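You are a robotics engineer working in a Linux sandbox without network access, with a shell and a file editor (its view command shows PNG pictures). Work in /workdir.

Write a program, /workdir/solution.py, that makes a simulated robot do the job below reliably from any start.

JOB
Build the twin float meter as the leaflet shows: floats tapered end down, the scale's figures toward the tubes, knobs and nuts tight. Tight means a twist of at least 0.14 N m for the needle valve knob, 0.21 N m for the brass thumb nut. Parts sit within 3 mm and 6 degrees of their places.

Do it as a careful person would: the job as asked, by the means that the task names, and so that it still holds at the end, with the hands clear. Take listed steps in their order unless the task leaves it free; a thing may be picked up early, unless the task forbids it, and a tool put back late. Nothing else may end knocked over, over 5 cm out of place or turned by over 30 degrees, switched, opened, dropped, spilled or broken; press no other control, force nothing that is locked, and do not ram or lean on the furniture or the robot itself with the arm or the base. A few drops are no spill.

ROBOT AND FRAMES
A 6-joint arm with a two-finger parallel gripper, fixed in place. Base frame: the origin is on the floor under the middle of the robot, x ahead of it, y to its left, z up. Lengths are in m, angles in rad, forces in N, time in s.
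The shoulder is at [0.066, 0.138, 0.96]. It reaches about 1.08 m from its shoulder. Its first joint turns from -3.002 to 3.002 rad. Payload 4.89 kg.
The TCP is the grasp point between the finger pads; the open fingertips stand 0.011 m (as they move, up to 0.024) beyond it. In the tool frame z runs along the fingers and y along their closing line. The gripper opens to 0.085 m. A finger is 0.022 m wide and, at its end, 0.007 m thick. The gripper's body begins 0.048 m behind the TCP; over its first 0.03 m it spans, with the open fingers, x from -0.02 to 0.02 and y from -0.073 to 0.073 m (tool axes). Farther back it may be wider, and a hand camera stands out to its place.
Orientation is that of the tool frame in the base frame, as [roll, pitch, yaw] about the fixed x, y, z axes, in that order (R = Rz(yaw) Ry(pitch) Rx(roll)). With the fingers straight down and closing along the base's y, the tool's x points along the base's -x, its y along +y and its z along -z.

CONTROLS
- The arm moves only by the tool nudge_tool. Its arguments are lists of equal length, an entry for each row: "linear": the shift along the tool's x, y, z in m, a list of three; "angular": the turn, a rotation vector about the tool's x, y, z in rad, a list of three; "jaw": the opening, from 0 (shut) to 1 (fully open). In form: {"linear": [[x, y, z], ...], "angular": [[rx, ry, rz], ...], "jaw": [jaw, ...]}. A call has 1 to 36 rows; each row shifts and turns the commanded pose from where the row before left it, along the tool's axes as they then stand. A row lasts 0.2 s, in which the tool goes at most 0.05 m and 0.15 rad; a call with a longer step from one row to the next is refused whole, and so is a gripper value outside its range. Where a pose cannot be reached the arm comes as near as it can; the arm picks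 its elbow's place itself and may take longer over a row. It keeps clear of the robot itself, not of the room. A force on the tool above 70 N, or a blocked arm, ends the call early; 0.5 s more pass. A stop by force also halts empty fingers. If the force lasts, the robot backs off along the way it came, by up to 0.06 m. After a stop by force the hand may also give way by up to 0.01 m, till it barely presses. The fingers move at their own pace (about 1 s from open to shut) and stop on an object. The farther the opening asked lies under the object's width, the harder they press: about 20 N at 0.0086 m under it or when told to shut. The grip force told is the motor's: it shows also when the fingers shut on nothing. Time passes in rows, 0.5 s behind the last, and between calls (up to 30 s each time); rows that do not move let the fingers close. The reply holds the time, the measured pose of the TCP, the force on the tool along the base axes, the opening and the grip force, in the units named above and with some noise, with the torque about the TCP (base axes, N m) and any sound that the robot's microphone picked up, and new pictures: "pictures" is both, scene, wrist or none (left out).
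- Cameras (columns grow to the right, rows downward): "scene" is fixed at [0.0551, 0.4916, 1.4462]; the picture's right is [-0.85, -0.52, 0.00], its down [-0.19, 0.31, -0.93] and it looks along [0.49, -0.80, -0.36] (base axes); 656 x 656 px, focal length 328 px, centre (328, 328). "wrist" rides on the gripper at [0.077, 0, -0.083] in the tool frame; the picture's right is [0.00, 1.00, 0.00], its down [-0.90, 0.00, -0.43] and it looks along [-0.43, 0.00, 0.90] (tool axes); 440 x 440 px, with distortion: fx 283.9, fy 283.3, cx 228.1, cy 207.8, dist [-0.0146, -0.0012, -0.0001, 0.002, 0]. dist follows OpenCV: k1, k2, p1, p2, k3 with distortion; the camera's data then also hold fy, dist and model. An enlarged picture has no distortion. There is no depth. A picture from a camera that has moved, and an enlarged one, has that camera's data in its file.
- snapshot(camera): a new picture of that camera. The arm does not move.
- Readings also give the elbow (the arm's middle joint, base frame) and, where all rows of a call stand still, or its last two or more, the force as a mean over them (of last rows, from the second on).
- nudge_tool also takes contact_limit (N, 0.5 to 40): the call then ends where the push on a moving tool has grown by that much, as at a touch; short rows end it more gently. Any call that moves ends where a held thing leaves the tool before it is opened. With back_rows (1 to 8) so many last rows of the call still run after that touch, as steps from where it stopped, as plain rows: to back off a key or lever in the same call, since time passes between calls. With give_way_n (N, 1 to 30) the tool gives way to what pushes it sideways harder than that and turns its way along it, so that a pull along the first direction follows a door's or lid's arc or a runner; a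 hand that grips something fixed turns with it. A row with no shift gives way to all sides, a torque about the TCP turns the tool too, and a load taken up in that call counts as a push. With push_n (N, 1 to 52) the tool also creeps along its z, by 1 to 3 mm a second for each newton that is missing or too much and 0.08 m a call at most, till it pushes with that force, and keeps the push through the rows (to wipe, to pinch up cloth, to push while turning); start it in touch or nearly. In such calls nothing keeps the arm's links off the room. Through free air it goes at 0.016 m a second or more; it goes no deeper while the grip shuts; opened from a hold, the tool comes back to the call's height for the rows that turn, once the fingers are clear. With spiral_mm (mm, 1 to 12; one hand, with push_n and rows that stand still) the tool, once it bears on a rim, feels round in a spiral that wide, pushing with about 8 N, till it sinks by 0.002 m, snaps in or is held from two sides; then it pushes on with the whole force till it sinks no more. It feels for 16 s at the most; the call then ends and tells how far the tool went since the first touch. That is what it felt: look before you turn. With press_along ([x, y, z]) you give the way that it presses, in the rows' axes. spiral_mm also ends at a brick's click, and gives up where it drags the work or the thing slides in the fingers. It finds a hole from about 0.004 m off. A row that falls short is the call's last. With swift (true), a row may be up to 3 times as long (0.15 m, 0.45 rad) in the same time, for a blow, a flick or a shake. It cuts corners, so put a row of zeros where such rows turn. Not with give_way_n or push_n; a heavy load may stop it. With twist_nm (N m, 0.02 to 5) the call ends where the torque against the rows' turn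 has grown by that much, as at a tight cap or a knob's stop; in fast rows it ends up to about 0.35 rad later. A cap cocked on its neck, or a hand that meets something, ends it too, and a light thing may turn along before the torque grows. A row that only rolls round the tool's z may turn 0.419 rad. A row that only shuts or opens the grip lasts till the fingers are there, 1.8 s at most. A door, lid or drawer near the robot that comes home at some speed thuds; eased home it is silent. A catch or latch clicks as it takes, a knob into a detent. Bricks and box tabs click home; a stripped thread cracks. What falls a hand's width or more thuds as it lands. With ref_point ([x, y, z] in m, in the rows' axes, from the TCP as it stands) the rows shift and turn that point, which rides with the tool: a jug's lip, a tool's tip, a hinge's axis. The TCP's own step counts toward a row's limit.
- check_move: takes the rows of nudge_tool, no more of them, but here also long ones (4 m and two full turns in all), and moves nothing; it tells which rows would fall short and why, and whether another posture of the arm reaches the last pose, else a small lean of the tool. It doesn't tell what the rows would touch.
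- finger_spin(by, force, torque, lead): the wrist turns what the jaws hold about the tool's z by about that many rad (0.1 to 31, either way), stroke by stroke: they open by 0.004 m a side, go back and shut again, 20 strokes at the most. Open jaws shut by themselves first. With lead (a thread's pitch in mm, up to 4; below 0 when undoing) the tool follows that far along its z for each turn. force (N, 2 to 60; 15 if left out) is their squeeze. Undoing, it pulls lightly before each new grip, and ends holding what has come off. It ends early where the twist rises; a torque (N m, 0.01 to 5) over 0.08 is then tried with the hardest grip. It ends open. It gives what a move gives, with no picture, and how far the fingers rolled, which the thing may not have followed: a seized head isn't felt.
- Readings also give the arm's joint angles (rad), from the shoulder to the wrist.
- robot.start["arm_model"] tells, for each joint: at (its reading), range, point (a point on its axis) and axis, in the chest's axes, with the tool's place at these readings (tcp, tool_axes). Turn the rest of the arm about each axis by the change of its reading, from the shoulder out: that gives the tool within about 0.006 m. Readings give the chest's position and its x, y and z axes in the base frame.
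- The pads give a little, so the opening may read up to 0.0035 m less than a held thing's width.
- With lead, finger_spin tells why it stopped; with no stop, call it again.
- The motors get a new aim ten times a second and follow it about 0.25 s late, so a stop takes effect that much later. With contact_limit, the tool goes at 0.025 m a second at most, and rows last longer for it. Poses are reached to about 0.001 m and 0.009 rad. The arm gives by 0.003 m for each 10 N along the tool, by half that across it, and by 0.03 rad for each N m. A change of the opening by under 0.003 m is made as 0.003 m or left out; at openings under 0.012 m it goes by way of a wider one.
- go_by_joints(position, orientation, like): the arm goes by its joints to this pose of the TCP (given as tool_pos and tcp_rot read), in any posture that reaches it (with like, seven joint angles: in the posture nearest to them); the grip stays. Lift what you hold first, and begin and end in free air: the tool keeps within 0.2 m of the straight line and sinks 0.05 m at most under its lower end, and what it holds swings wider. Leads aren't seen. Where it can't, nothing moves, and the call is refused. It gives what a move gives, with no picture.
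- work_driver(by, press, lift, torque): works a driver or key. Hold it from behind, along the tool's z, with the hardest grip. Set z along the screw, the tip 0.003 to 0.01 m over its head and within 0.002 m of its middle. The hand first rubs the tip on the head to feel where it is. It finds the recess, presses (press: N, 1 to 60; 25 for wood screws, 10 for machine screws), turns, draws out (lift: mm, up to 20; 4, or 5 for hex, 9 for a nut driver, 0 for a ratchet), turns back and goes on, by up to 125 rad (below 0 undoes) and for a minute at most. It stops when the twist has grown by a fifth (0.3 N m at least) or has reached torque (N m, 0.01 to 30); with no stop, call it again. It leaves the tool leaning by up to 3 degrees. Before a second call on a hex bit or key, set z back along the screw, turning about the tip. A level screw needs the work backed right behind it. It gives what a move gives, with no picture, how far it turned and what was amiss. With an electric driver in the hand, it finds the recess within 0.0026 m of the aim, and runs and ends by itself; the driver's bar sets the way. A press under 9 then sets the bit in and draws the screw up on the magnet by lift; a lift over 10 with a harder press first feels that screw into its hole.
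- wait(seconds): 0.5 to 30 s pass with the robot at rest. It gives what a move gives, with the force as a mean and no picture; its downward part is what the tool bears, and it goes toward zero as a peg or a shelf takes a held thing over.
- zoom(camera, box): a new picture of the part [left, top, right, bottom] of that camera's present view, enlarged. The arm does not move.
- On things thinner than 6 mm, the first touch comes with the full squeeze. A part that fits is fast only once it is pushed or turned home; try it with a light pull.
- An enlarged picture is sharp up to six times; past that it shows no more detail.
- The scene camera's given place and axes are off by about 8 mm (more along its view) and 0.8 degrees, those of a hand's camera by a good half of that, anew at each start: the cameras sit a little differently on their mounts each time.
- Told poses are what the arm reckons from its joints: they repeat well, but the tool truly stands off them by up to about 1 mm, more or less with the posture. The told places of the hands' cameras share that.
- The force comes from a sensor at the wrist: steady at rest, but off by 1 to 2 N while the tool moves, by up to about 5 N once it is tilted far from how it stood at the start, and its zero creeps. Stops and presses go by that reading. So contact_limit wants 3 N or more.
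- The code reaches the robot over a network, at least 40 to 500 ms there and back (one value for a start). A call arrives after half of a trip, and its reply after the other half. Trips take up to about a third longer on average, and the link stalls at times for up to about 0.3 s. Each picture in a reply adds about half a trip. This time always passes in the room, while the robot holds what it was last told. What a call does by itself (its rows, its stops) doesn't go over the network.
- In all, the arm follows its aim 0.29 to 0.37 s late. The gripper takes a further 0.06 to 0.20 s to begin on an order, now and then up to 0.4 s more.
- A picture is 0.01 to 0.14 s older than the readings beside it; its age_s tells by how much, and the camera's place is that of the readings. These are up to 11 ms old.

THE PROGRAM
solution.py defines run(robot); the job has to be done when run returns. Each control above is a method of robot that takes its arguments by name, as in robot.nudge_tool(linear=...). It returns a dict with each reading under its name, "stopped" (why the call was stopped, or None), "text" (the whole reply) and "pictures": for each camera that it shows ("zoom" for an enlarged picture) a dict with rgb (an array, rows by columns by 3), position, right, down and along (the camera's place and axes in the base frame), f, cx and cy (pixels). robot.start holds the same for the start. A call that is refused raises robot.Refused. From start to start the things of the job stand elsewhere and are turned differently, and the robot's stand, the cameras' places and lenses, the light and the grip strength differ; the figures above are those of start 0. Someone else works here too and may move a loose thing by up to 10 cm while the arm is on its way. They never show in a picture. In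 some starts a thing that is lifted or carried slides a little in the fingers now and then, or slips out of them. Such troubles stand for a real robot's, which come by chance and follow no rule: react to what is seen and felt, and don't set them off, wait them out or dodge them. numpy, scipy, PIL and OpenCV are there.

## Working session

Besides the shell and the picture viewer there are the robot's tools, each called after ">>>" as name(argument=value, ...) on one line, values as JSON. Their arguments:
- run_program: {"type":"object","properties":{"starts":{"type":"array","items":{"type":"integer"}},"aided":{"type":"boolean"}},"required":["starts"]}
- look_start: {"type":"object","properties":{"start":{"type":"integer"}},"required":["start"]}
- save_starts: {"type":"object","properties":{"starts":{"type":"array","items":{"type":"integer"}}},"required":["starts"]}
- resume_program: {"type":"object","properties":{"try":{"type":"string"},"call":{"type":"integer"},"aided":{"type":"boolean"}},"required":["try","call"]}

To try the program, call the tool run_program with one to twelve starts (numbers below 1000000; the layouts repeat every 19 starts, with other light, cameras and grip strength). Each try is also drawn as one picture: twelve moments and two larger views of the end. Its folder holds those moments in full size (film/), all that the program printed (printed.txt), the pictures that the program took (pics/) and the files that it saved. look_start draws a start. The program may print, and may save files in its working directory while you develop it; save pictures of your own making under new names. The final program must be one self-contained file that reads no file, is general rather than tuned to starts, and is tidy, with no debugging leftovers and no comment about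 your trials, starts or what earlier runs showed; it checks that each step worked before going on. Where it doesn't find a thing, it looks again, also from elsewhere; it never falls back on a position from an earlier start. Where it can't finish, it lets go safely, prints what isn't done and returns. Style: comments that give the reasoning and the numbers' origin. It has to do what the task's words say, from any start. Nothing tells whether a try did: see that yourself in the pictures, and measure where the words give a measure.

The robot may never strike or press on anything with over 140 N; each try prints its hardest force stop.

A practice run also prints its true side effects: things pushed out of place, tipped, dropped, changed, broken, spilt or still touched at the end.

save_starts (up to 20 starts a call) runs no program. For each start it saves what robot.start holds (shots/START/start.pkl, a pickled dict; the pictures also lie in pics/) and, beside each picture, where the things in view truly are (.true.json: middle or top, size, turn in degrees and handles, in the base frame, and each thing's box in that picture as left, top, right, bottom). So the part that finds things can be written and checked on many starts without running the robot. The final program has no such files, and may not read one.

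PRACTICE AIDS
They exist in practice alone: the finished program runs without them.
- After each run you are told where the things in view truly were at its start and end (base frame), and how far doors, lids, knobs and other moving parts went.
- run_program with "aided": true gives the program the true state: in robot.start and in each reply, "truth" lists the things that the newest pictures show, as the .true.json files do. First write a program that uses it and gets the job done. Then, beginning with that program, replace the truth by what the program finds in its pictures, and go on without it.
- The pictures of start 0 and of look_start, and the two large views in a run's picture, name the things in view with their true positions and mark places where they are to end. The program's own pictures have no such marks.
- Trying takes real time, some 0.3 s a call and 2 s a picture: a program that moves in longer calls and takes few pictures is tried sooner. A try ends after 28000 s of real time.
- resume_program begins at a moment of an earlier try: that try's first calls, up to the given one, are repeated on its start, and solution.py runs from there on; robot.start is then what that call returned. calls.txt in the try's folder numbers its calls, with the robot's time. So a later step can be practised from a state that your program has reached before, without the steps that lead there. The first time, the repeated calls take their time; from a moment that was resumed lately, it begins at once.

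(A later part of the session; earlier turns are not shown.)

>>> run_program(starts=[118,120,126,114,122,127], aided=true)

```text
start 118: the simulator could not run this start; take another

start 120: the program ran to its end; ended at 1807 s after 783 calls; force stops 0; side effects: none; picture: runs/022_start120/film.png
truly, at the start (base frame, m): wide tube bush middle [0.859, -0.113, 0.753], turned -142.0 degrees; wide sight tube middle [0.848, -0.403, 0.794], turned -81.0 degrees; wide float middle [0.638, -0.236, 0.751], turned 119.0 degrees; wide float stop middle [0.986, -0.26, 0.754], turned 66.0 degrees; narrow tube bush middle [0.744, -0.21, 0.753], turned 90.0 degrees; narrow sight tube middle [0.881, -0.344, 0.794], turned -136.0 degrees; narrow float middle [0.773, -0.105, 0.751], turned -154.0 degrees; narrow float stop middle [0.925, -0.252, 0.754], turned 41.0 degrees; scale plate middle [0.558, -0.713, 0.796], turned -129.0 degrees; splash guard middle [0.514, -0.678, 0.796], turned -129.0 degrees; head block middle [0.463, -0.636, 0.752], turned -129.0 degrees; needle valve knob middle [0.432, -0.481, 0.755], turned 19.0 degrees; brass thumb nut middle [0.482, -0.77, 0.751], turned -156.0 degrees; needle valve knob middle [0.393, -0.597, 0.759], turned -20.0 degrees; brass thumb nut middle [0.376, -0.741, 0.75], turned -6.0 degrees; float meter base middle [0.668, -0.477, 0.832], turned -135.0 degrees
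truly, at the end (base frame, m): wide tube bush middle [0.859, -0.113, 0.753], turned -142.0 degrees; wide sight tube middle [0.848, -0.403, 0.794], turned -81.0 degrees; wide float middle [0.638, -0.236, 0.751], turned 119.0 degrees; wide float stop middle [0.986, -0.26, 0.754], turned 66.0 degrees; narrow tube bush middle [0.744, -0.21, 0.753], turned 90.0 degrees; narrow sight tube middle [0.881, -0.344, 0.794], turned -136.0 degrees; narrow float middle [0.773, -0.105, 0.751], turned -154.0 degrees; narrow float stop middle [0.914, -0.205, 0.754], turned 49.0 degrees; scale plate middle [0.692, -0.502, 0.816], turned -135.0 degrees; splash guard middle [0.655, -0.465, 0.816], turned -135.0 degrees; head block middle [0.463, -0.636, 0.752], turned -129.0 degrees; needle valve knob middle [0.432, -0.481, 0.755], turned 19.0 degrees; brass thumb nut middle [0.482, -0.77, 0.751], turned -156.0 degrees; needle valve knob middle [0.393, -0.597, 0.759], turned -20.0 degrees; brass thumb nut middle [0.376, -0.741, 0.75], turned -6.0 degrees; tube parts tray middle [0.852, -0.256, 0.748], turned -136.0 degrees
scale plate: dropped on purpose
splash guard: dropped on purpose
splash guard: there is no room to put it down
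splash guard: there is no room to take it
splash guard: the arm was stopped on its way: stopped in row 5: the held thing left the tool; the commanded pose is now the measured one

start 126: the program ran to its end; ended at 1322 s after 537 calls; force stops 0; side effects: none; picture: runs/022_start126/film.png
truly, at the start (base frame, m): wide tube bush middle [0.987, -0.146, 0.753], turned 128.0 degrees; wide sight tube middle [0.95, -0.197, 0.794], turned 105.0 degrees; wide float middle [0.837, -0.178, 0.755], turned 65.0 degrees; wide float stop middle [0.8, -0.063, 0.75], turned -39.0 degrees; narrow tube bush middle [0.884, -0.24, 0.753], turned 53.0 degrees; narrow sight tube middle [0.938, -0.261, 0.794], turned -133.0 degrees; narrow float middle [0.879, -0.159, 0.755], turned -95.0 degrees; narrow float stop middle [0.927, -0.32, 0.754], turned -94.0 degrees; scale plate middle [0.625, -0.623, 0.796], turned -128.0 degrees; splash guard middle [0.581, -0.589, 0.796], turned -128.0 degrees; head block middle [0.49, -0.574, 0.752], turned -37.0 degrees; needle valve knob middle [0.433, -0.658, 0.753], turned -43.0 degrees; brass thumb nut middle [0.544, -0.42, 0.752], turned 129.0 degrees; needle valve knob middle [0.378, -0.549, 0.755], turned -153.0 degrees; brass thumb nut middle [0.491, -0.396, 0.75], turned -169.0 degrees; float meter base middle [0.739, -0.407, 0.832], turned -135.0 degrees
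truly, at the end (base frame, m): wide tube bush middle [0.987, -0.146, 0.753], turned 128.0 degrees; wide sight tube middle [0.95, -0.197, 0.794], turned 105.0 degrees; wide float middle [0.837, -0.178, 0.755], turned 65.0 degrees; wide float stop middle [0.8, -0.063, 0.75], turned -39.0 degrees; narrow tube bush middle [0.884, -0.24, 0.753], turned 53.0 degrees; narrow sight tube middle [0.938, -0.261, 0.794], turned -133.0 degrees; narrow float middle [0.879, -0.159, 0.755], turned -95.0 degrees; narrow float stop middle [0.927, -0.32, 0.754], turned -94.0 degrees; scale plate middle [0.627, -0.621, 0.804], turned -128.0 degrees; splash guard middle [0.56, -0.289, 0.742], turned -133.0 degrees; head block middle [0.463, -0.586, 0.752], turned -33.0 degrees; needle valve knob middle [0.433, -0.658, 0.753], turned -43.0 degrees; brass thumb nut middle [0.544, -0.42, 0.752], turned 129.0 degrees; needle valve knob middle [0.378, -0.549, 0.755], turned -153.0 degrees; brass thumb nut middle [0.491, -0.396, 0.75], turned -169.0 degrees; float meter base middle [0.739, -0.407, 0.832], turned -135.0 degrees
scale plate: dropped on purpose
splash guard: dropped on purpose
splash guard: there is no room to put it down
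splash guard: there is no room to put it down
splash guard: there is no room to put it down
splash guard: there is no room to put it down
splash guard: there is no room to put it down
splash guard: there is no room to put it down
splash guard: there is no room to put it down
splash guard: there is no room to put it down
splash guard: there is no room to put it down
splash guard: there is no room to put it down
splash guard: there is no room to put it down

start 114: the program ran to its end; ended at 1901 s after 775 calls; force stops 0; side effects: fm guard is still touched; picture: runs/022_start114/film.png
truly, at the start (base frame, m): wide tube bush middle [0.824, -0.324, 0.753], turned -43.0 degrees; wide sight tube middle [0.701, -0.156, 0.794], turned 0.0 degrees; wide float middle [0.672, -0.248, 0.755], turned 132.0 degrees; wide float stop middle [0.75, -0.392, 0.754], turned -154.0 degrees; narrow tube bush middle [0.682, -0.331, 0.753], turned -125.0 degrees; narrow sight tube middle [0.771, -0.344, 0.794], turned -135.0 degrees; narrow float middle [0.862, -0.187, 0.751], turned 83.0 degrees; narrow float stop middle [0.589, -0.301, 0.75], turned -111.0 degrees; scale plate middle [0.49, -0.708, 0.796], turned -134.0 degrees; splash guard middle [0.449, -0.669, 0.796], turned -134.0 degrees; head block middle [0.363, -0.606, 0.752], turned -36.0 degrees; needle valve knob middle [0.363, -0.685, 0.759], turned -112.0 degrees; brass thumb nut middle [0.541, -0.614, 0.751], turned 137.0 degrees; needle valve knob middle [0.457, -0.547, 0.759], turned 48.0 degrees; brass thumb nut middle [0.286, -0.666, 0.752], turned 123.0 degrees; float meter base middle [0.598, -0.477, 0.832], turned -135.0 degrees
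truly, at the end (base frame, m): wide tube bush middle [0.824, -0.324, 0.753], turned -43.0 degrees; wide sight tube middle [0.701, -0.156, 0.794], turned 0.0 degrees; wide float middle [0.672, -0.248, 0.755], turned 132.0 degrees; wide float stop middle [0.75, -0.392, 0.754], turned -154.0 degrees; narrow tube bush middle [0.682, -0.331, 0.753], turned -125.0 degrees; narrow sight tube middle [0.771, -0.344, 0.794], turned -135.0 degrees; narrow float stop middle [0.6, -0.348, 0.75], turned -106.0 degrees; scale plate middle [0.584, -0.465, 0.816], turned -135.0 degrees; splash guard middle [0.404, -0.374, 0.781], turned -133.0 degrees; head block middle [0.364, -0.604, 0.752], turned -39.0 degrees; needle valve knob middle [0.477, -0.543, 0.757], turned 58.0 degrees; float meter base middle [0.598, -0.477, 0.832], turned -135.0 degrees; frame parts tray middle [0.414, -0.635, 0.75], turned -134.0 degrees; tube parts tray middle [0.74, -0.257, 0.748], turned -135.0 degrees
scale plate: dropped on purpose
scale plate: the arm was stopped on its way: it fell short of its aim
scale plate: the arm was stopped on its way: it fell short of its aim
scale plate: the arm was stopped on its way: it fell short of its aim
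scale plate: there is no room to put it down
scale plate: the meter's base wasn't found again
splash guard: dropped on purpose
splash guard: there is no room to put it down
splash guard: there is no room to put it down
splash guard: there is no room to put it down
splash guard: there is no room to put it down
splash guard: there is no room to put it down
splash guard: there is no room to put it down
splash guard: there is no room to put it down
splash guard: there is no room to put it down
splash guard: there is no room to put it down
splash guard: there is no room to put it down
^^^^^^^^^^^^^^^^^^^^^^^^^^
  File "solution.py", line 866, in send
    self.note(self.robot.nudge_tool(linear=shifts.tolist(), angular=spins.tolist(),
              ~~~~~~~~~~~~~~~~~~~~~^^^^^^^^^^^^^^^^^^^^^^^^^^^^^^^^^^^^^^^^^^^^^^^^
                                    jaw=np.clip(openings / FULL_GAP, 0, 1).tolist(), **options))
                                    ^^^^^^^^^^^^^^^^^^^^^^^^^^^^^^^^^^^^^^^^^^^^^^^^^^^^^^^^^^^
  File "solution.py", line 2664, in call
    if s.clock>CAP[0]: raise RuntimeError('time cap')
                       ^^^^^^^^^^^^^^^^^^^^^^^^^^^^^^
RuntimeError: time cap

start 122: the program ran to its end; ended at 1902 s after 782 calls; force stops 0; side effects: none; picture: runs/022_start122/film.png
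truly, at the start (base frame, m): wide tube bush middle [0.474, -0.666, 0.753], turned -83.0 degrees; wide sight tube middle [0.677, -0.712, 0.794], turned -167.0 degrees; wide float middle [0.644, -0.587, 0.755], turned -146.0 degrees; wide float stop middle [0.563, -0.46, 0.75], turned -124.0 degrees; narrow tube bush middle [0.557, -0.601, 0.753], turned -45.0 degrees; narrow sight tube middle [0.529, -0.72, 0.794], turned 178.0 degrees; narrow float middle [0.534, -0.685, 0.755], turned -73.0 degrees; narrow float stop middle [0.459, -0.725, 0.754], turned 102.0 degrees; scale plate middle [0.015, -0.706, 0.796], turned -164.0 degrees; splash guard middle [-0.001, -0.652, 0.796], turned -164.0 degrees; head block middle [-0.022, -0.607, 0.752], turned -178.0 degrees; needle valve knob middle [0.11, -0.616, 0.759], turned -46.0 degrees; brass thumb nut middle [0.038, -0.737, 0.75], turned -75.0 degrees; needle valve knob middle [0.169, -0.493, 0.755], turned 2.0 degrees; brass thumb nut middle [-0.024, -0.463, 0.75], turned -157.0 degrees; frame parts tray middle [-0.014, -0.606, 0.75], turned -164.0 degrees
truly, at the end (base frame, m): wide tube bush middle [0.474, -0.666, 0.753], turned -83.0 degrees; wide sight tube middle [0.677, -0.712, 0.794], turned -167.0 degrees; wide float middle [0.644, -0.587, 0.755], turned -146.0 degrees; wide float stop middle [0.546, -0.466, 0.75], turned -125.0 degrees; narrow tube bush middle [0.557, -0.601, 0.753], turned -45.0 degrees; narrow sight tube middle [0.529, -0.72, 0.794], turned 178.0 degrees; narrow float middle [0.546, -0.678, 0.75], turned -62.0 degrees; narrow float stop middle [0.459, -0.725, 0.754], turned 102.0 degrees; scale plate middle [0.386, -0.554, 0.742], turned 71.0 degrees; splash guard middle [0.4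, -0.452, 0.742], turned 71.0 degrees; head block middle [-0.022, -0.607, 0.752], turned -178.0 degrees; needle valve knob middle [0.11, -0.616, 0.759], turned -46.0 degrees; brass thumb nut middle [0.038, -0.737, 0.75], turned -75.0 degrees; needle valve knob middle [0.169, -0.493, 0.755], turned 2.0 degrees; brass thumb nut middle [-0.024, -0.463, 0.75], turned -157.0 degrees; float meter base middle [0.285, -0.66, 0.832], turned 180.0 degrees
scale plate: dropped on purpose
scale plate: there is no room to put it down
scale plate: there is no room to put it down
scale plate: there is no room to put it down
scale plate: there is no room to put it down
scale plate: the meter's base wasn't found again
splash guard: dropped on purpose
splash guard: it slipped out of the fingers
splash guard: the fingers shut to 0 mm
splash guard: the fingers shut to 0 mm
splash guard: the fingers shut to 0 mm
splash guard: the fingers shut to 0 mm
splash guard: there is no room to put it down
splash guard: there is no room to put it down
splash guard: there is no room to put it down
splash guard: the fingers shut to 0 mm
splash guard: the fingers shut to 23 mm
splash guard: the fingers shut to 37 mm
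^^^^^^^^^^^^^^^^^^^^^^^^^^
  File "solution.py", line 866, in send
    self.note(self.robot.nudge_tool(linear=shifts.tolist(), angular=spins.tolist(),
              ~~~~~~~~~~~~~~~~~~~~~^^^^^^^^^^^^^^^^^^^^^^^^^^^^^^^^^^^^^^^^^^^^^^^^
                                    jaw=np.clip(openings / FULL_GAP, 0, 1).tolist(), **options))
                                    ^^^^^^^^^^^^^^^^^^^^^^^^^^^^^^^^^^^^^^^^^^^^^^^^^^^^^^^^^^^
  File "solution.py", line 2664, in call
    if s.clock>CAP[0]: raise RuntimeError('time cap')
                       ^^^^^^^^^^^^^^^^^^^^^^^^^^^^^^
RuntimeError: time cap

start 127: the program ran to its end; ended at 1901 s after 947 calls; force stops 0; side effects: fm guard is still touched; picture: runs/022_start127/film.png
truly, at the start (base frame, m): wide tube bush middle [0.749, -0.28, 0.753], turned 145.0 degrees; wide sight tube middle [0.797, -0.187, 0.794], turned 0.0 degrees; wide float middle [0.867, -0.156, 0.755], turned -4.0 degrees; wide float stop middle [0.741, -0.375, 0.754], turned 110.0 degrees; narrow tube bush middle [0.95, -0.209, 0.749], turned 42.0 degrees; narrow sight tube middle [0.788, -0.313, 0.794], turned -147.0 degrees; narrow float stop middle [0.652, -0.222, 0.754], turned 137.0 degrees; scale plate middle [0.496, -0.688, 0.796], turned -135.0 degrees; splash guard middle [0.456, -0.648, 0.796], turned -135.0 degrees; head block middle [0.437, -0.586, 0.752], turned -160.0 degrees
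truly, at the end (base frame, m): wide tube bush middle [0.749, -0.28, 0.753], turned 145.0 degrees; wide sight tube middle [0.797, -0.187, 0.794], turned 0.0 degrees; wide float middle [0.867, -0.156, 0.755], turned -4.0 degrees; wide float stop middle [0.741, -0.375, 0.754], turned 110.0 degrees; narrow tube bush middle [0.95, -0.209, 0.749], turned 42.0 degrees; narrow sight tube middle [0.788, -0.313, 0.794], turned -147.0 degrees; scale plate middle [0.463, -0.386, 0.742], turned -45.0 degrees; splash guard middle [0.5, -0.688, 0.816], turned -135.0 degrees; head block middle [0.429, -0.577, 0.752], turned -152.0 degrees; needle valve knob middle [0.217, -0.58, 0.755], turned -22.0 degrees; brass thumb nut middle [0.434, -0.759, 0.751], turned 23.0 degrees; needle valve knob middle [0.358, -0.486, 0.755], turned -52.0 degrees; brass thumb nut middle [0.558, -0.616, 0.751], turned 113.0 degrees; frame parts tray middle [0.422, -0.614, 0.75], turned -135.0 degrees; float meter base middle [0.633, -0.442, 0.832], turned -135.0 degrees; float meter leaflet middle [0.852, -0.542, 0.873], turned -136.0 degrees
scale plate: dropped on purpose
scale plate: the arm was stopped on its way: stopped in row 4: the held thing left the tool; the commanded pose is now the measured one
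scale plate: the meter's base wasn't found again
scale plate: the meter's base wasn't found again
scale plate: the arm was stopped on its way: it fell short of its aim
scale plate: the meter's base wasn't found again
scale plate: the meter's base wasn't found again
splash guard: dropped on purpose
splash guard: the arm was stopped on its way: it fell short of its aim
splash guard: it doesn't go into its place
^^^^^^^^^^^^^^^^^^^^^^^^^^
  File "solution.py", line 866, in send
    self.note(self.robot.nudge_tool(linear=shifts.tolist(), angular=spins.tolist(),
              ~~~~~~~~~~~~~~~~~~~~~^^^^^^^^^^^^^^^^^^^^^^^^^^^^^^^^^^^^^^^^^^^^^^^^
                                    jaw=np.clip(openings / FULL_GAP, 0, 1).tolist(), **options))
                                    ^^^^^^^^^^^^^^^^^^^^^^^^^^^^^^^^^^^^^^^^^^^^^^^^^^^^^^^^^^^
  File "solution.py", line 2664, in call
    if s.clock>CAP[0]: raise RuntimeError('time cap')
                       ^^^^^^^^^^^^^^^^^^^^^^^^^^^^^^
RuntimeError: time cap
```

```bash
cd /workdir && ls runs | tail -8 && for s in 120 126; do echo "=== $s"; grep -E "TROUBLE|FAILED|FOUND|shove|touch (above|down)|no slot|slot above|Traceback|DONE" runs/022_start$s/log.txt | cut -c1-220 | head -70; done
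```

```text
021_start97
021_start99
022_start114
022_start118
022_start120
022_start122
022_start126
022_start127
=== 120
   294  106 ===== shove narrow float stop [([-341.0, 24.0, 14.0], 0)]
   312  111 shove [-28.7, -41.0, 0.0] [0.7, -0.1, -0.1] [-0.7 -0.2 -0.3]
   325  117 FOUND ([-366.0, -18.0, 14.0], 0) true [([-367.0, -17.0, 14.0], 0)]
   325  117 ===== shove head block [([257.0, -31.0, 12.0], 0)]
   347  123 shove [-16.4, -11.5, 0.0] [0.7, -0.1, -0.3] [ 0.   0.1 -0.3]
   359  129 FOUND ([257.0, -33.0, 12.0], 0) true [([257.0, -31.0, 12.0], 0)]
   388  138 TROUBLE dropped on purpose []
   400  144 FOUND ([142.0, -10.0, 62.0], 10) true [([143.0, -9.0, 62.0], 10)]
   455  162 slot above -0.2
   480  174 TROUBLE dropped on purpose
   666  288 FOUND None true [([1.0, 36.0, 76.0], 0)]
   867  396 FOUND None true [([1.0, 36.0, 76.0], 0)]
   867  396 FAILED scale plate it wasn't found
   916  405 TROUBLE dropped on purpose []
   928  411 FOUND ([250.0, 33.0, 56.0], 0) true [([249.0, 34.0, 56.0], 0)]
  1046  467 slot above -0.9
  1083  484 TROUBLE dropped on purpose
  1103  492 FOUND ([-40.0, -161.0, 51.0], 0) true [([-40.0, -160.0, 52.0], 0)]
  1197  537 slot above -0.9
  1224  550 TROUBLE dropped on purpose
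  1245  558 FOUND ([-41.0, -160.0, 51.0], 0) true [([-41.0, -159.0, 52.0], 0)]
  1296  579 slot above -0.5
  1330  594 TROUBLE dropped on purpose
  1356  604 FOUND ([17.0, -90.0, 29.0], 60) true [([17.0, -88.0, 28.0], 59)]
  1372  609 touch down True [-0.3, -0.5, -5.3] 2.1 [-0.5  0.4  0.2]
  1382  614 TROUBLE there is no room to put it down []
  1429  629 FOUND ([-42.0, -33.0, 2.0], 90) true [([-37.0, -125.0, 2.0], 90)]
  1429  629 TROUBLE there is no room to take it []
  1544  680 FOUND ([-37.0, -126.0, 2.0], 90) true [([-37.0, -125.0, 2.0], 90)]
  1570  685 touch down True [-0.4, 0.2, -4.1] 2.1 [-0.9  0.3  3.6]
  1610  702 FOUND ([-39.0, -160.0, 2.0], 90) true [([-40.0, -159.0, 2.0], 90)]
  1635  707 touch down True [0.2, 0.2, -3.6] 2.0 [-1.6 -0.5  2.6]
  1650  713 TROUBLE the arm was stopped on its way: stopped in row 5: the held thing left the tool; the commanded pose is now the measured one []
  1677  723 FOUND ([-36.0, -116.0, 8.0], 82) true [([-36.0, -116.0, 9.0], 82)]
  1693  728 touch down True [0.2, 0.0, -5.2] 2.0 [-0.7  0.   0.1]
  1785  775 slot above -1.4
  1793  779 DONE 5 cpu 385
=== 126
   258  108 ===== shove narrow float stop [([-195.0, 71.0, 14.0], 0)]
   273  114 TROUBLE the fingers met something on the way down
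   283  119 FOUND ([-194.0, 71.0, 14.0], 0) true [([-195.0, 71.0, 14.0], 0)]
   283  119 ===== shove head block [([294.0, -58.0, 12.0], 0)]
   303  125 shove [41.0, 28.7, 0.0] [-0.1, -1.1, 0.3] [-0.4  0.7 -0.7]
   325  135 FOUND ([322.0, -68.0, 12.0], 1) true [([321.0, -69.0, 12.0], 0)]
   351  144 TROUBLE dropped on purpose []
   488  254 FOUND None true [([230.0, 72.0, 64.0], 13)]
   488  254 FAILED scale plate it wasn't found
   539  266 TROUBLE dropped on purpose []
   571  278 FOUND ([42.0, -213.0, 2.0], 90) true [([41.0, -214.0, 2.0], 90)]
   596  283 touch down False [0.2, 0.4, -3.2] 2.1 [-0.2  0.4  0.8]
   602  286 TROUBLE there is no room to put it down []
   650  302 FOUND ([41.0, -213.0, 2.0], 90) true [([41.0, -214.0, 2.0], 90)]
   674  307 touch down False [-0.3, -0.5, -3.2] 2.1 [-0.5  1.6  0.4]
   680  310 TROUBLE there is no room to put it down []
   729  326 FOUND ([41.0, -212.0, 2.0], 90) true [([41.0, -214.0, 2.0], 90)]
   756  331 touch down False [0.2, -0.5, -2.7] 2.1 [0.1 1.1 1.7]
   762  334 TROUBLE there is no room to put it down []
   811  350 FOUND ([41.0, -212.0, 2.0], 90) true [([41.0, -213.0, 2.0], 90)]
   828  355 touch down False [0.0, -0.4, -3.1] 2.1 [-0.5  1.3  0.1]
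   834  358 TROUBLE there is no room to put it down []
   876  374 FOUND ([41.0, -212.0, 2.0], 90) true [([41.0, -213.0, 2.0], 90)]
   894  379 touch down False [0.4, -0.6, -3.1] 2.1 [0.4 1.  0.3]
   899  382 TROUBLE there is no room to put it down []
   941  398 FOUND ([41.0, -212.0, 2.0], 90) true [([41.0, -213.0, 2.0], 90)]
   958  403 touch down False [-0.0, 0.1, -3.3] 2.1 [-0.2  0.6  0.7]
   964  406 TROUBLE there is no room to put it down []
  1006  422 FOUND ([41.0, -211.0, 2.0], 90) true [([41.0, -212.0, 2.0], 90)]
  1024  427 touch down False [-0.5, -0.5, -3.1] 2.1 [-0.9  1.5  0.3]
  1030  430 TROUBLE there is no room to put it down []
  1073  446 FOUND ([42.0, -211.0, 2.0], 90) true [([41.0, -212.0, 2.0], 90)]
  1091  451 touch down False [0.0, -0.2, -3.1] 2.1 [-0.1  0.9  0.6]
  1096  454 TROUBLE there is no room to put it down []
  1138  470 FOUND ([42.0, -211.0, 2.0], 90) true [([41.0, -212.0, 2.0], 90)]
  1156  475 touch down False [-0.3, -0.8, -3.3] 2.1 [-0.1  1.3 -0.1]
  1161  478 TROUBLE there is no room to put it down []
  1203  494 FOUND ([42.0, -211.0, 2.0], 90) true [([41.0, -212.0, 2.0], 90)]
  1221  499 touch down False [0.3, -0.1, -3.1] 2.1 [-1.   2.3  0.7]
  1227  502 TROUBLE there is no room to put it down []
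  1270  518 FOUND ([42.0, -210.0, 2.0], 90) true [([42.0, -211.0, 2.0], 90)]
  1289  523 touch down False [0.4, -0.4, -2.8] 2.1 [0.1 1.4 0.5]
  1295  526 TROUBLE there is no room to put it down []
  1312  532 FAILED splash guard there is no room to put it down
  1315  533 DONE 0 cpu 456
```

```bash
cd /workdir && cat dev/p85_hands.py
```

```text
# ------------------------------------------------------------------ handling

TOUCH = 4.0  # N: a light touch that is still well above the sensor's noise in motion
HOVER = 10 * MM

# Where to try again (mm) when a part meets the rim. Round holes have about 1.3 mm of play and
# chamfer; a slot has 0.3 mm and no chamfer, but only the way across it matters at first.
ROUND_TRIES = [np.zeros(3)] + [1.8 * MM * heading(np.radians(a)) for a in (0, 180, 60, 240, 120, 300)]
SLOT_TRIES = [np.zeros(3)] + [s * y * MM * EY for y in (0.45, 0.9, 0.2, 1.35, 0.7, *np.arange(1.8, 4.6, 0.45)) for s in (1, -1)]


class Hands:
    """Takes parts up and puts them into seats, by sight and then by feel."""

    def __init__(self, world, finder):
        self.world, self.arm, self.finder, self.eyes = world, world.arm, finder, finder.eyes
        self.sag = 0.0  # how much lower the held part is felt to hang than it looks

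    def holds(self, part):
        # The pads give, so the opening reads up to 3.5 mm under the width.
        return -3.5 * MM < self.arm.gap - part.kind.width < 2 * MM

    def check_hold(self):
        if not self.holds(self.world.held):
            raise Trouble("it slipped out of the fingers")

    def stopovers(self, part):
        """Where a part may be put down to be taken anew: upright if possible, else lying, else as it is."""
        kind, spot = part.kind, self.finder.free_spot(part)
        holders = [holder for holder in self.world.holders if kind.plate and kind in holder.kinds
                   and all(other.distance(holder.pose((0, 0, 0.05))) > 3 * MM for other in self.world.standing(part))]
        seats = [Seat([kind], holder.local @ level_pose((0, 0, 0), yaw), holder.carrier, holder.depth / MM)
                 for holder in holders for yaw in (0, np.pi)]
        level = turn(self.finder.bench.yaw * EZ)
        ways = [] if kind.plate else [level]
        if kind.turned:
            ways += [level @ turn(yaw * EZ) @ turn(np.pi / 2 * EX) for yaw in np.radians((90, 270, 0, 180))]
        if kind.plate:
            face_up = turn(-np.sign(-part.pose.R[2, 1] or 1) * np.pi / 2 * EX)
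            ways += [level @ turn(yaw * EZ) @ face_up for yaw in np.radians((90, 270, 0, 180))]
        else:
            ways.append(part.pose.R)
        poses = [rest(self.world, kind, Pose(spot - R @ kind.shape.middle, R)) for R in ways]
        return seats + [Seat([kind], pose) for pose in poses]

    def advance(self, part, seat):
        """Takes a part to its seat or, if no good grip suits both ends, a stage nearer. True if it is in."""
        stopovers = self.stopovers(part)
        useful = list(itertools.takewhile(
            lambda s: np.linalg.norm(s.pose.p - part.pose.p) > 0.03 or angle(s.pose.axis, part.pose.axis) > 0.4, stopovers))
        # A move that costs 6 has a weak grip and passes within a millimetre or two of several things.
        for goal, limit in [(seat, 6)] + [(stopover, np.inf) for stopover in useful] + [(seat, np.inf)]:
            move = plan_move(self.world, part, goal.pose, limit)
            if move.take is not None:
                break
        else:
            self.shove(part)
            return False
        say("plan", "seat" if goal is seat else stopovers.index(goal), round(move.cost, 2), "grip", mm(move.grip.tool.p), round(np.degrees(angle(move.grip.tool.axis, -EZ))), "slant", round(np.degrees(angle(move.take.pose.axis, -EZ))))  #D
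        self.pick(part, move)
        for goal in [goal] + stopovers:
            with contextlib.suppress(NoWay):
                self.deliver(goal)
                return goal is seat
        raise Trouble("there is no room to put it down")

    def shove(self, part):
        """Pushes a part that can't be taken where it is toward more room, too lightly to drag the base along."""
        stroke = plan_shove(self.world, part, self.finder.margin)
        if stroke is None:
            raise NoWay("there is no room to take it")
        start, end = stroke
        self.world.travel(start.shifted(STANDOFF * EZ), 0)
        self.reach_down(start)
        self.arm.line(end, 0.003, contact_limit=TOUCH + 1)
        say("shove", mm(self.finder.bench.R.T @ (end.p - start.p)), mm(self.arm.pose.p - end.p), self.arm.force.round(1))  #D
        part.pose = part.pose.shifted(self.arm.pose.p - start.p)
        self.arm.rise(STANDOFF)

    def reach_down(self, goal):
        """Lowers the open fingers round a part. The force reading wavers while the tool moves, so
        only a second stop at the same height counts as a touch."""
        arm = self.arm
        arm.follow([goal.shifted(STANDOFF * EZ)], rest=0)
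        for _ in range(4):
            before = arm.pose.p[2]
            if arm.line(goal, 0.005, contact_limit=TOUCH + 1):
                return
            say("reach stop", mm(arm.pose.p - goal.p), arm.force.round(1))  #D
            if before - arm.pose.p[2] < 0.7 * MM:
                break
        if arm.pose.p[2] - goal.p[2] > 2 * MM:
            raise Trouble("the fingers met something on the way down")
        arm.rise(MM)

    def touch_down(self, take, width):
        """Feels for the floor beside a lying plate, and rises only by what the fingertips gain in reach as they shut."""
        gain = (fingertip(self.arm.gap) - fingertip(width)) * take.axis[2]
        free = self.arm.line(take.shifted(-(gain + 3 * MM) * EZ), 0.001, contact_limit=TOUCH)
        say("touch down", free, mm(self.arm.pose.p - take.p), mm(gain), self.arm.force.round(1))  #D
        self.arm.line(take if free else self.arm.aim.shifted(gain * EZ), 0.002)

    def pick(self, part, move):
        world, arm, kind = self.world, self.arm, part.kind
        part.pose = move.start
        world.travel(move.take.pose.shifted(STANDOFF * EZ), move.take.gap)
        view = self.eyes.zoom(part.middle, kind.shape.size + 0.025)
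        seen = Finding(Evidence([view], world.standing(part)), [view], kind, part.pose,
                       (0, 0, 1e3, 1e4, 1e4, 1e4 * kind.turned), 4)
        say("hover", show(seen, self.finder.bench), mm(seen.middle - part.middle))  #D
        keep("hover", world, views=[view], part=part.name, pose=part.pose)  #D
        # In the hand's shadow the colours may fail; then the edges are enough.
        shows = seen.quality > 0.6 * SURE[kind.paint] or seen.support > 0.35
        if not shows or np.linalg.norm(seen.middle - part.middle) > 5 * MM:
            raise Trouble("it isn't where it was seen")
        take, part.pose = seen.pose @ part.pose.inverse() @ move.take.pose, seen.pose
        world.failed.append(take)
        self.reach_down(take)
        if kind.plate and abs(part.pose.R[2, 1]) > 0.85:
            self.touch_down(take, kind.width)
        arm.set_gap(0)
        say("shut", mm(arm.gap), arm.reply["grip_force"], arm.force)  #D
        if not self.holds(part):
            shut = arm.gap
            arm.set_gap(max(move.take.gap, shut + 4 * MM))
            raise Trouble(f"the fingers shut to {shut / MM:.0f} mm")
        # The pads have pushed the part to their middle and set it square between them.
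        tool = part.pose.inverse() @ arm.pose
        closing = unit(tool.R[:, 1] * [1, 1, 0]) if kind.turned else np.round(tool.R[:, 1])
        tool = tool.turned(swing(tool.R[:, 1], closing), tool.p)
        world.held, world.in_hand, self.sag = part, tool.shifted(-closing * (closing @ tool.p)).inverse(), 0.0
        arm.rise(STANDOFF)
        self.check_hold()
        world.failed.clear()
        if not kind.plate:
            self.look_in_hand()

    def look_in_hand(self):
        """Corrects the held part's pose in the fingers. False if it has slid noticeably."""
        world, part, tool = self.world, self.world.held, self.arm.pose
        self.check_hold()
        shape, was = part.shape, tool @ world.in_hand
        view = self.eyes.zoom(was(shape.middle), shape.size + 0.012)
        others = [(thing.shape, thing.pose) for thing in world.standing() if thing.distance(was(shape.middle)) < 0.1]

        def refit(sinking, lean=None):
            pose = was.shifted(-sinking * EZ)
            if lean is None:
                return Fit([view], shape, pose, (2, 2, 1.5, 1, 1, 0.8, 0.6), (1, 0.2, 8, 60, 40, 20), others, axes=tool.R)
            return Fit([view], shape, pose.turned(lean * tool.R[:, 1], tool.p), (4, 3, 2, 2, 1.5, 1, 1, 0.8, 0.6),
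                       (0, 0.2, 0, 20, 0, 10), others, 6, tool.R)

        # One picture tells little of depth and tilt, so the simplest account gets a lead:
        # it sits as gripped, or it has sunk straight down, or it has also swung between the pads.
        fit, slide = refit(0), min(np.ptp(part.kind.band), 25 * MM)
        sinkings = np.arange(0, slide, 2 * MM) if fit.support < WELL_SEEN else [0]
        leans = np.arange(-0.3, 0.31, 0.06) if shape.size > 0.1 else (0, -0.12, 0.12, -0.3, 0.3)
        accounts = ([(0.14, fit)] + [(0.1, refit(sinking)) for sinking in sinkings[1:]]
                    + [(0, refit(sinking, lean)) for sinking in sinkings[::3] for lean in leans])
        _, best = max(accounts, key=lambda a: a[0] + a[1].support * min(a[1].points / max(0.8 * fit.points, 1), 1)
                      - 0.003 * np.linalg.norm(a[1].pose.p - was.p) / MM)
        say("inhand", round(fit.support, 2), fit.points, round(best.support, 2), best is fit, mm(tool.local(best.pose.p) - world.in_hand.p), np.degrees(turn_vector(best.pose.R @ was.R.T) @ tool.R).round(1), "gap", mm(self.arm.gap))  #D
        keep("inhand", world, views=[view], part=part.name, pose=was, fit=best.pose)  #D
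        part.pose, world.in_hand = best.pose, tool.inverse() @ best.pose
        return apart(part.kind, best.pose, was) < 2.5 * MM

    def deliver(self, seat):
        """Brings the held part into a seat, and lets go only once it is in."""
        world, arm, part = self.world, self.arm, self.world.held
        slotted = part.kind.plate and seat.depth > 0
        keeps_face = np.array([True, False]) if part.kind.plate else True
        for _ in range(5):
            stance = best_stance(world, Grip(part.kind, world.in_hand.inverse()), seat.pose, world.obstacles(), keeps_face)
            if stance.pose is None:
                raise NoWay("there is no room for the hand")
            hover = stance.pose.shifted((seat.depth + HOVER + max(self.sag, 0)) * EZ)
            # Before the lines of a slot a plate's edges are easily mistaken, so it is looked at elsewhere.
            world.travel(self.over_bench(hover) if slotted else hover)
            if not self.look_in_hand():
                self.sag = 0.0
                continue
            if slotted:
                world.travel(hover)
            if seat.carrier is world.base:
                before, seen = seat.pose, self.finder.check_base()
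                if not seen:
                    self.finder.find_base()
                if np.linalg.norm(seat.pose.p - before.p) > 3 * MM:
                    continue
                if not seen:
                    world.travel(hover)
            home = self.homing(seat.pose.shifted(self.sag * EZ))
            if self.slot_in(home, seat) if slotted else self.feel_in(home, seat.depth, ROUND_TRIES):
                if part.kind in THREADS and seat.carrier is world.base:
                    self.start_thread(seat.pose.p)
                part.pose = arm.pose @ world.in_hand
                arm.set_gap(stance.gap)
                world.held = None
                arm.rise(STANDOFF)
                return
        raise Trouble("it doesn't go into its place")

    def over_bench(self, pose):
        """The tool's pose shifted to where the held part hangs low over the bare bench, if there is room."""
        world = self.world
        shift = self.finder.free_spot(world.held) - (pose @ world.in_hand).p
        poses = (pose.shifted(shift + height * EZ) for height in np.arange(0.025, 0.2, 0.025))
        return next((p for p in poses if world.clearance(p, world.moving_balls(), world.obstacles()) > 10 * MM), pose)

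    def homing(self, goal):
        """The tool's pose, nearest to its present one, at which the held part is at a goal."""
        now = self.arm.aim @ self.world.in_hand
        if self.world.held.kind.turned:
            R = turn(swing(now.axis, goal.axis)) @ now.R
        else:
            R = max(goal.R, goal.R @ turn(np.pi * EZ), key=lambda R: np.trace(R @ now.R.T))
        return Pose(goal.p, R) @ self.world.in_hand.inverse()

    def lower(self, height, force=TOUCH):
        """Lowers the held part till it rests, or the TCP is at a height. After each stop the arm
        starts anew from where it is, so it follows a chamfer."""
        arm = self.arm
        for _ in range(8):
            before = arm.pose.p[2]
            free = arm.line(arm.aim.shifted((height - arm.aim.p[2]) * EZ), 0.002, contact_limit=force)
            say("  lower", free, mm(arm.pose.p[2] - height), arm.force.round(1), arm.torque.round(2), mm(arm.pose.p - arm.aim.p))  #D
            self.check_hold()
            if free or before - arm.pose.p[2] < 0.7 * MM:
                return

    def feel_in(self, home, depth, tries, beyond=3 * MM):
        """Lowers the part at places round the tool's pose `home`, till it sinks below the rim."""
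        arm = self.arm
        for offset in tries:
            if arm.line(home.shifted(offset + (depth + 4 * MM) * EZ), 0.01, rest=1, contact_limit=2 * TOUCH):
                self.lower(home.p[2] - beyond)
            if arm.pose.p[2] - home.p[2] > depth + 2.5 * MM:
                # It touches above the rim, so it has slid in the fingers.
                say("touch above the rim", mm(arm.pose.p[2] - home.p[2]))  #D
                self.sag += arm.pose.p[2] - home.p[2] - depth
                arm.rise(HOVER)
                break
            if 3 * MM < arm.pose.p[2] - home.p[2] < depth - 8 * MM:
                # It is in, but binds on a long way down, as the head does on the rods.
                self.lower(home.p[2] - beyond, 2 * TOUCH)
            say("feel", mm(offset), "above", mm(self.arm.pose.p[2] - home.p[2]), "off", mm((self.arm.pose @ self.world.in_hand).p - (home @ self.world.in_hand).p))  #D
            if arm.pose.p[2] - home.p[2] < max(depth / 2, depth - 8 * MM, 3 * MM):
                return True
            arm.rise(home.p[2] + depth + 4 * MM - arm.aim.p[2])
        return False

    def slot_in(self, home, seat):
        """Feeds a plate in by one corner, draws that to the slot's end, and rights the plate about it.

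        So only the way across the slot has to be found; its walls then turn the plate square.
        """
        arm, slot, dip, inset = self.arm, seat.pose, 6 * MM, 3 * MM
        along, lift = slot.R[:, 0], seat.depth - dip
        corner = slot((40 * MM, 0, lift))
        tip = 0.11 * slot.R[:, 1]  # this keeps the other corner 2.8 mm above the rim
        tipped = home.shifted(lift * EZ).turned(tip, corner).shifted(-inset * along)
        if not self.feel_in(tipped, dip, [slot.R @ offset for offset in SLOT_TRIES], beyond=0):
            return False
        # The holders' slots are open at their ends.
        if seat.carrier is self.world.base and arm.line(arm.aim.shifted(3 * inset * along), 0.001, contact_limit=TOUCH - 1):
            # No end was met, so the corner is still above the rim.
            say("no slot end")  #D
            self.sag -= dip
            arm.rise(seat.depth)
            return False
        corner = (arm.aim @ tipped.inverse())(corner - inset * along)
        say("slot end", bool(arm.stopped), mm(slot.local(corner)), arm.force.round(1))  #D
        start = arm.aim
        arm.follow([start.turned(-t * tip, corner) for t in np.arange(1, 9) / 8], contact_limit=2 * TOUCH)
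        say("righted", bool(arm.stopped), arm.force.round(1), arm.torque.round(2), mm(slot.local((arm.pose @ self.world.in_hand).p)))  #D
        self.lower(home.p[2] - 6 * MM)
        say("slot above", mm(arm.pose.p[2] - home.p[2]))  #D
        if -4 * MM < arm.pose.p[2] - home.p[2] < seat.depth / 2:
            return True
        arm.rise(seat.depth)
        return False

    def start_thread(self, centre):
        """A first bit of a turn makes the thread catch, so that the part can't topple when it is let go."""
        world, arm = self.world, self.arm
        balls, obstacles = swept_balls(round(world.held.kind.width / MM) + 11, round(arm.gap / MM)), world.obstacles()
        poses = (arm.aim.turned(-a * EZ, centre) for a in np.arange(0.08, 0.5, 0.08))
        arm.follow(list(itertools.takewhile(lambda pose: world.clearance(pose, balls, obstacles) > 2 * MM, poses)))
        world.held.turning = 0.0
        say("start thread", arm.force.round(1), arm.torque.round(2))  #D

    def recover(self, part):
        """After a trouble, leaves the hand empty and clear. Gives the place where the part was last seen."""
        world, arm = self.world, self.arm
        if world.held is part and self.holds(part):
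            arm.rise(STANDOFF)
            for stopover in self.stopovers(part):
                if world.held is part and self.holds(part):
                    with contextlib.suppress(Trouble):
                        self.deliver(stopover)
        if world.held is part:
            part.pose = arm.pose @ world.in_hand
            if self.holds(part):
                self.lower(world.bench_height)
                arm.set_gap(arm.gap + 6 * MM)
            world.held = None
        arm.rise(STANDOFF)
        return np.r_[part.middle[:2], min(part.middle[2], world.floor(part.middle) + part.shape.size / 3)]
```

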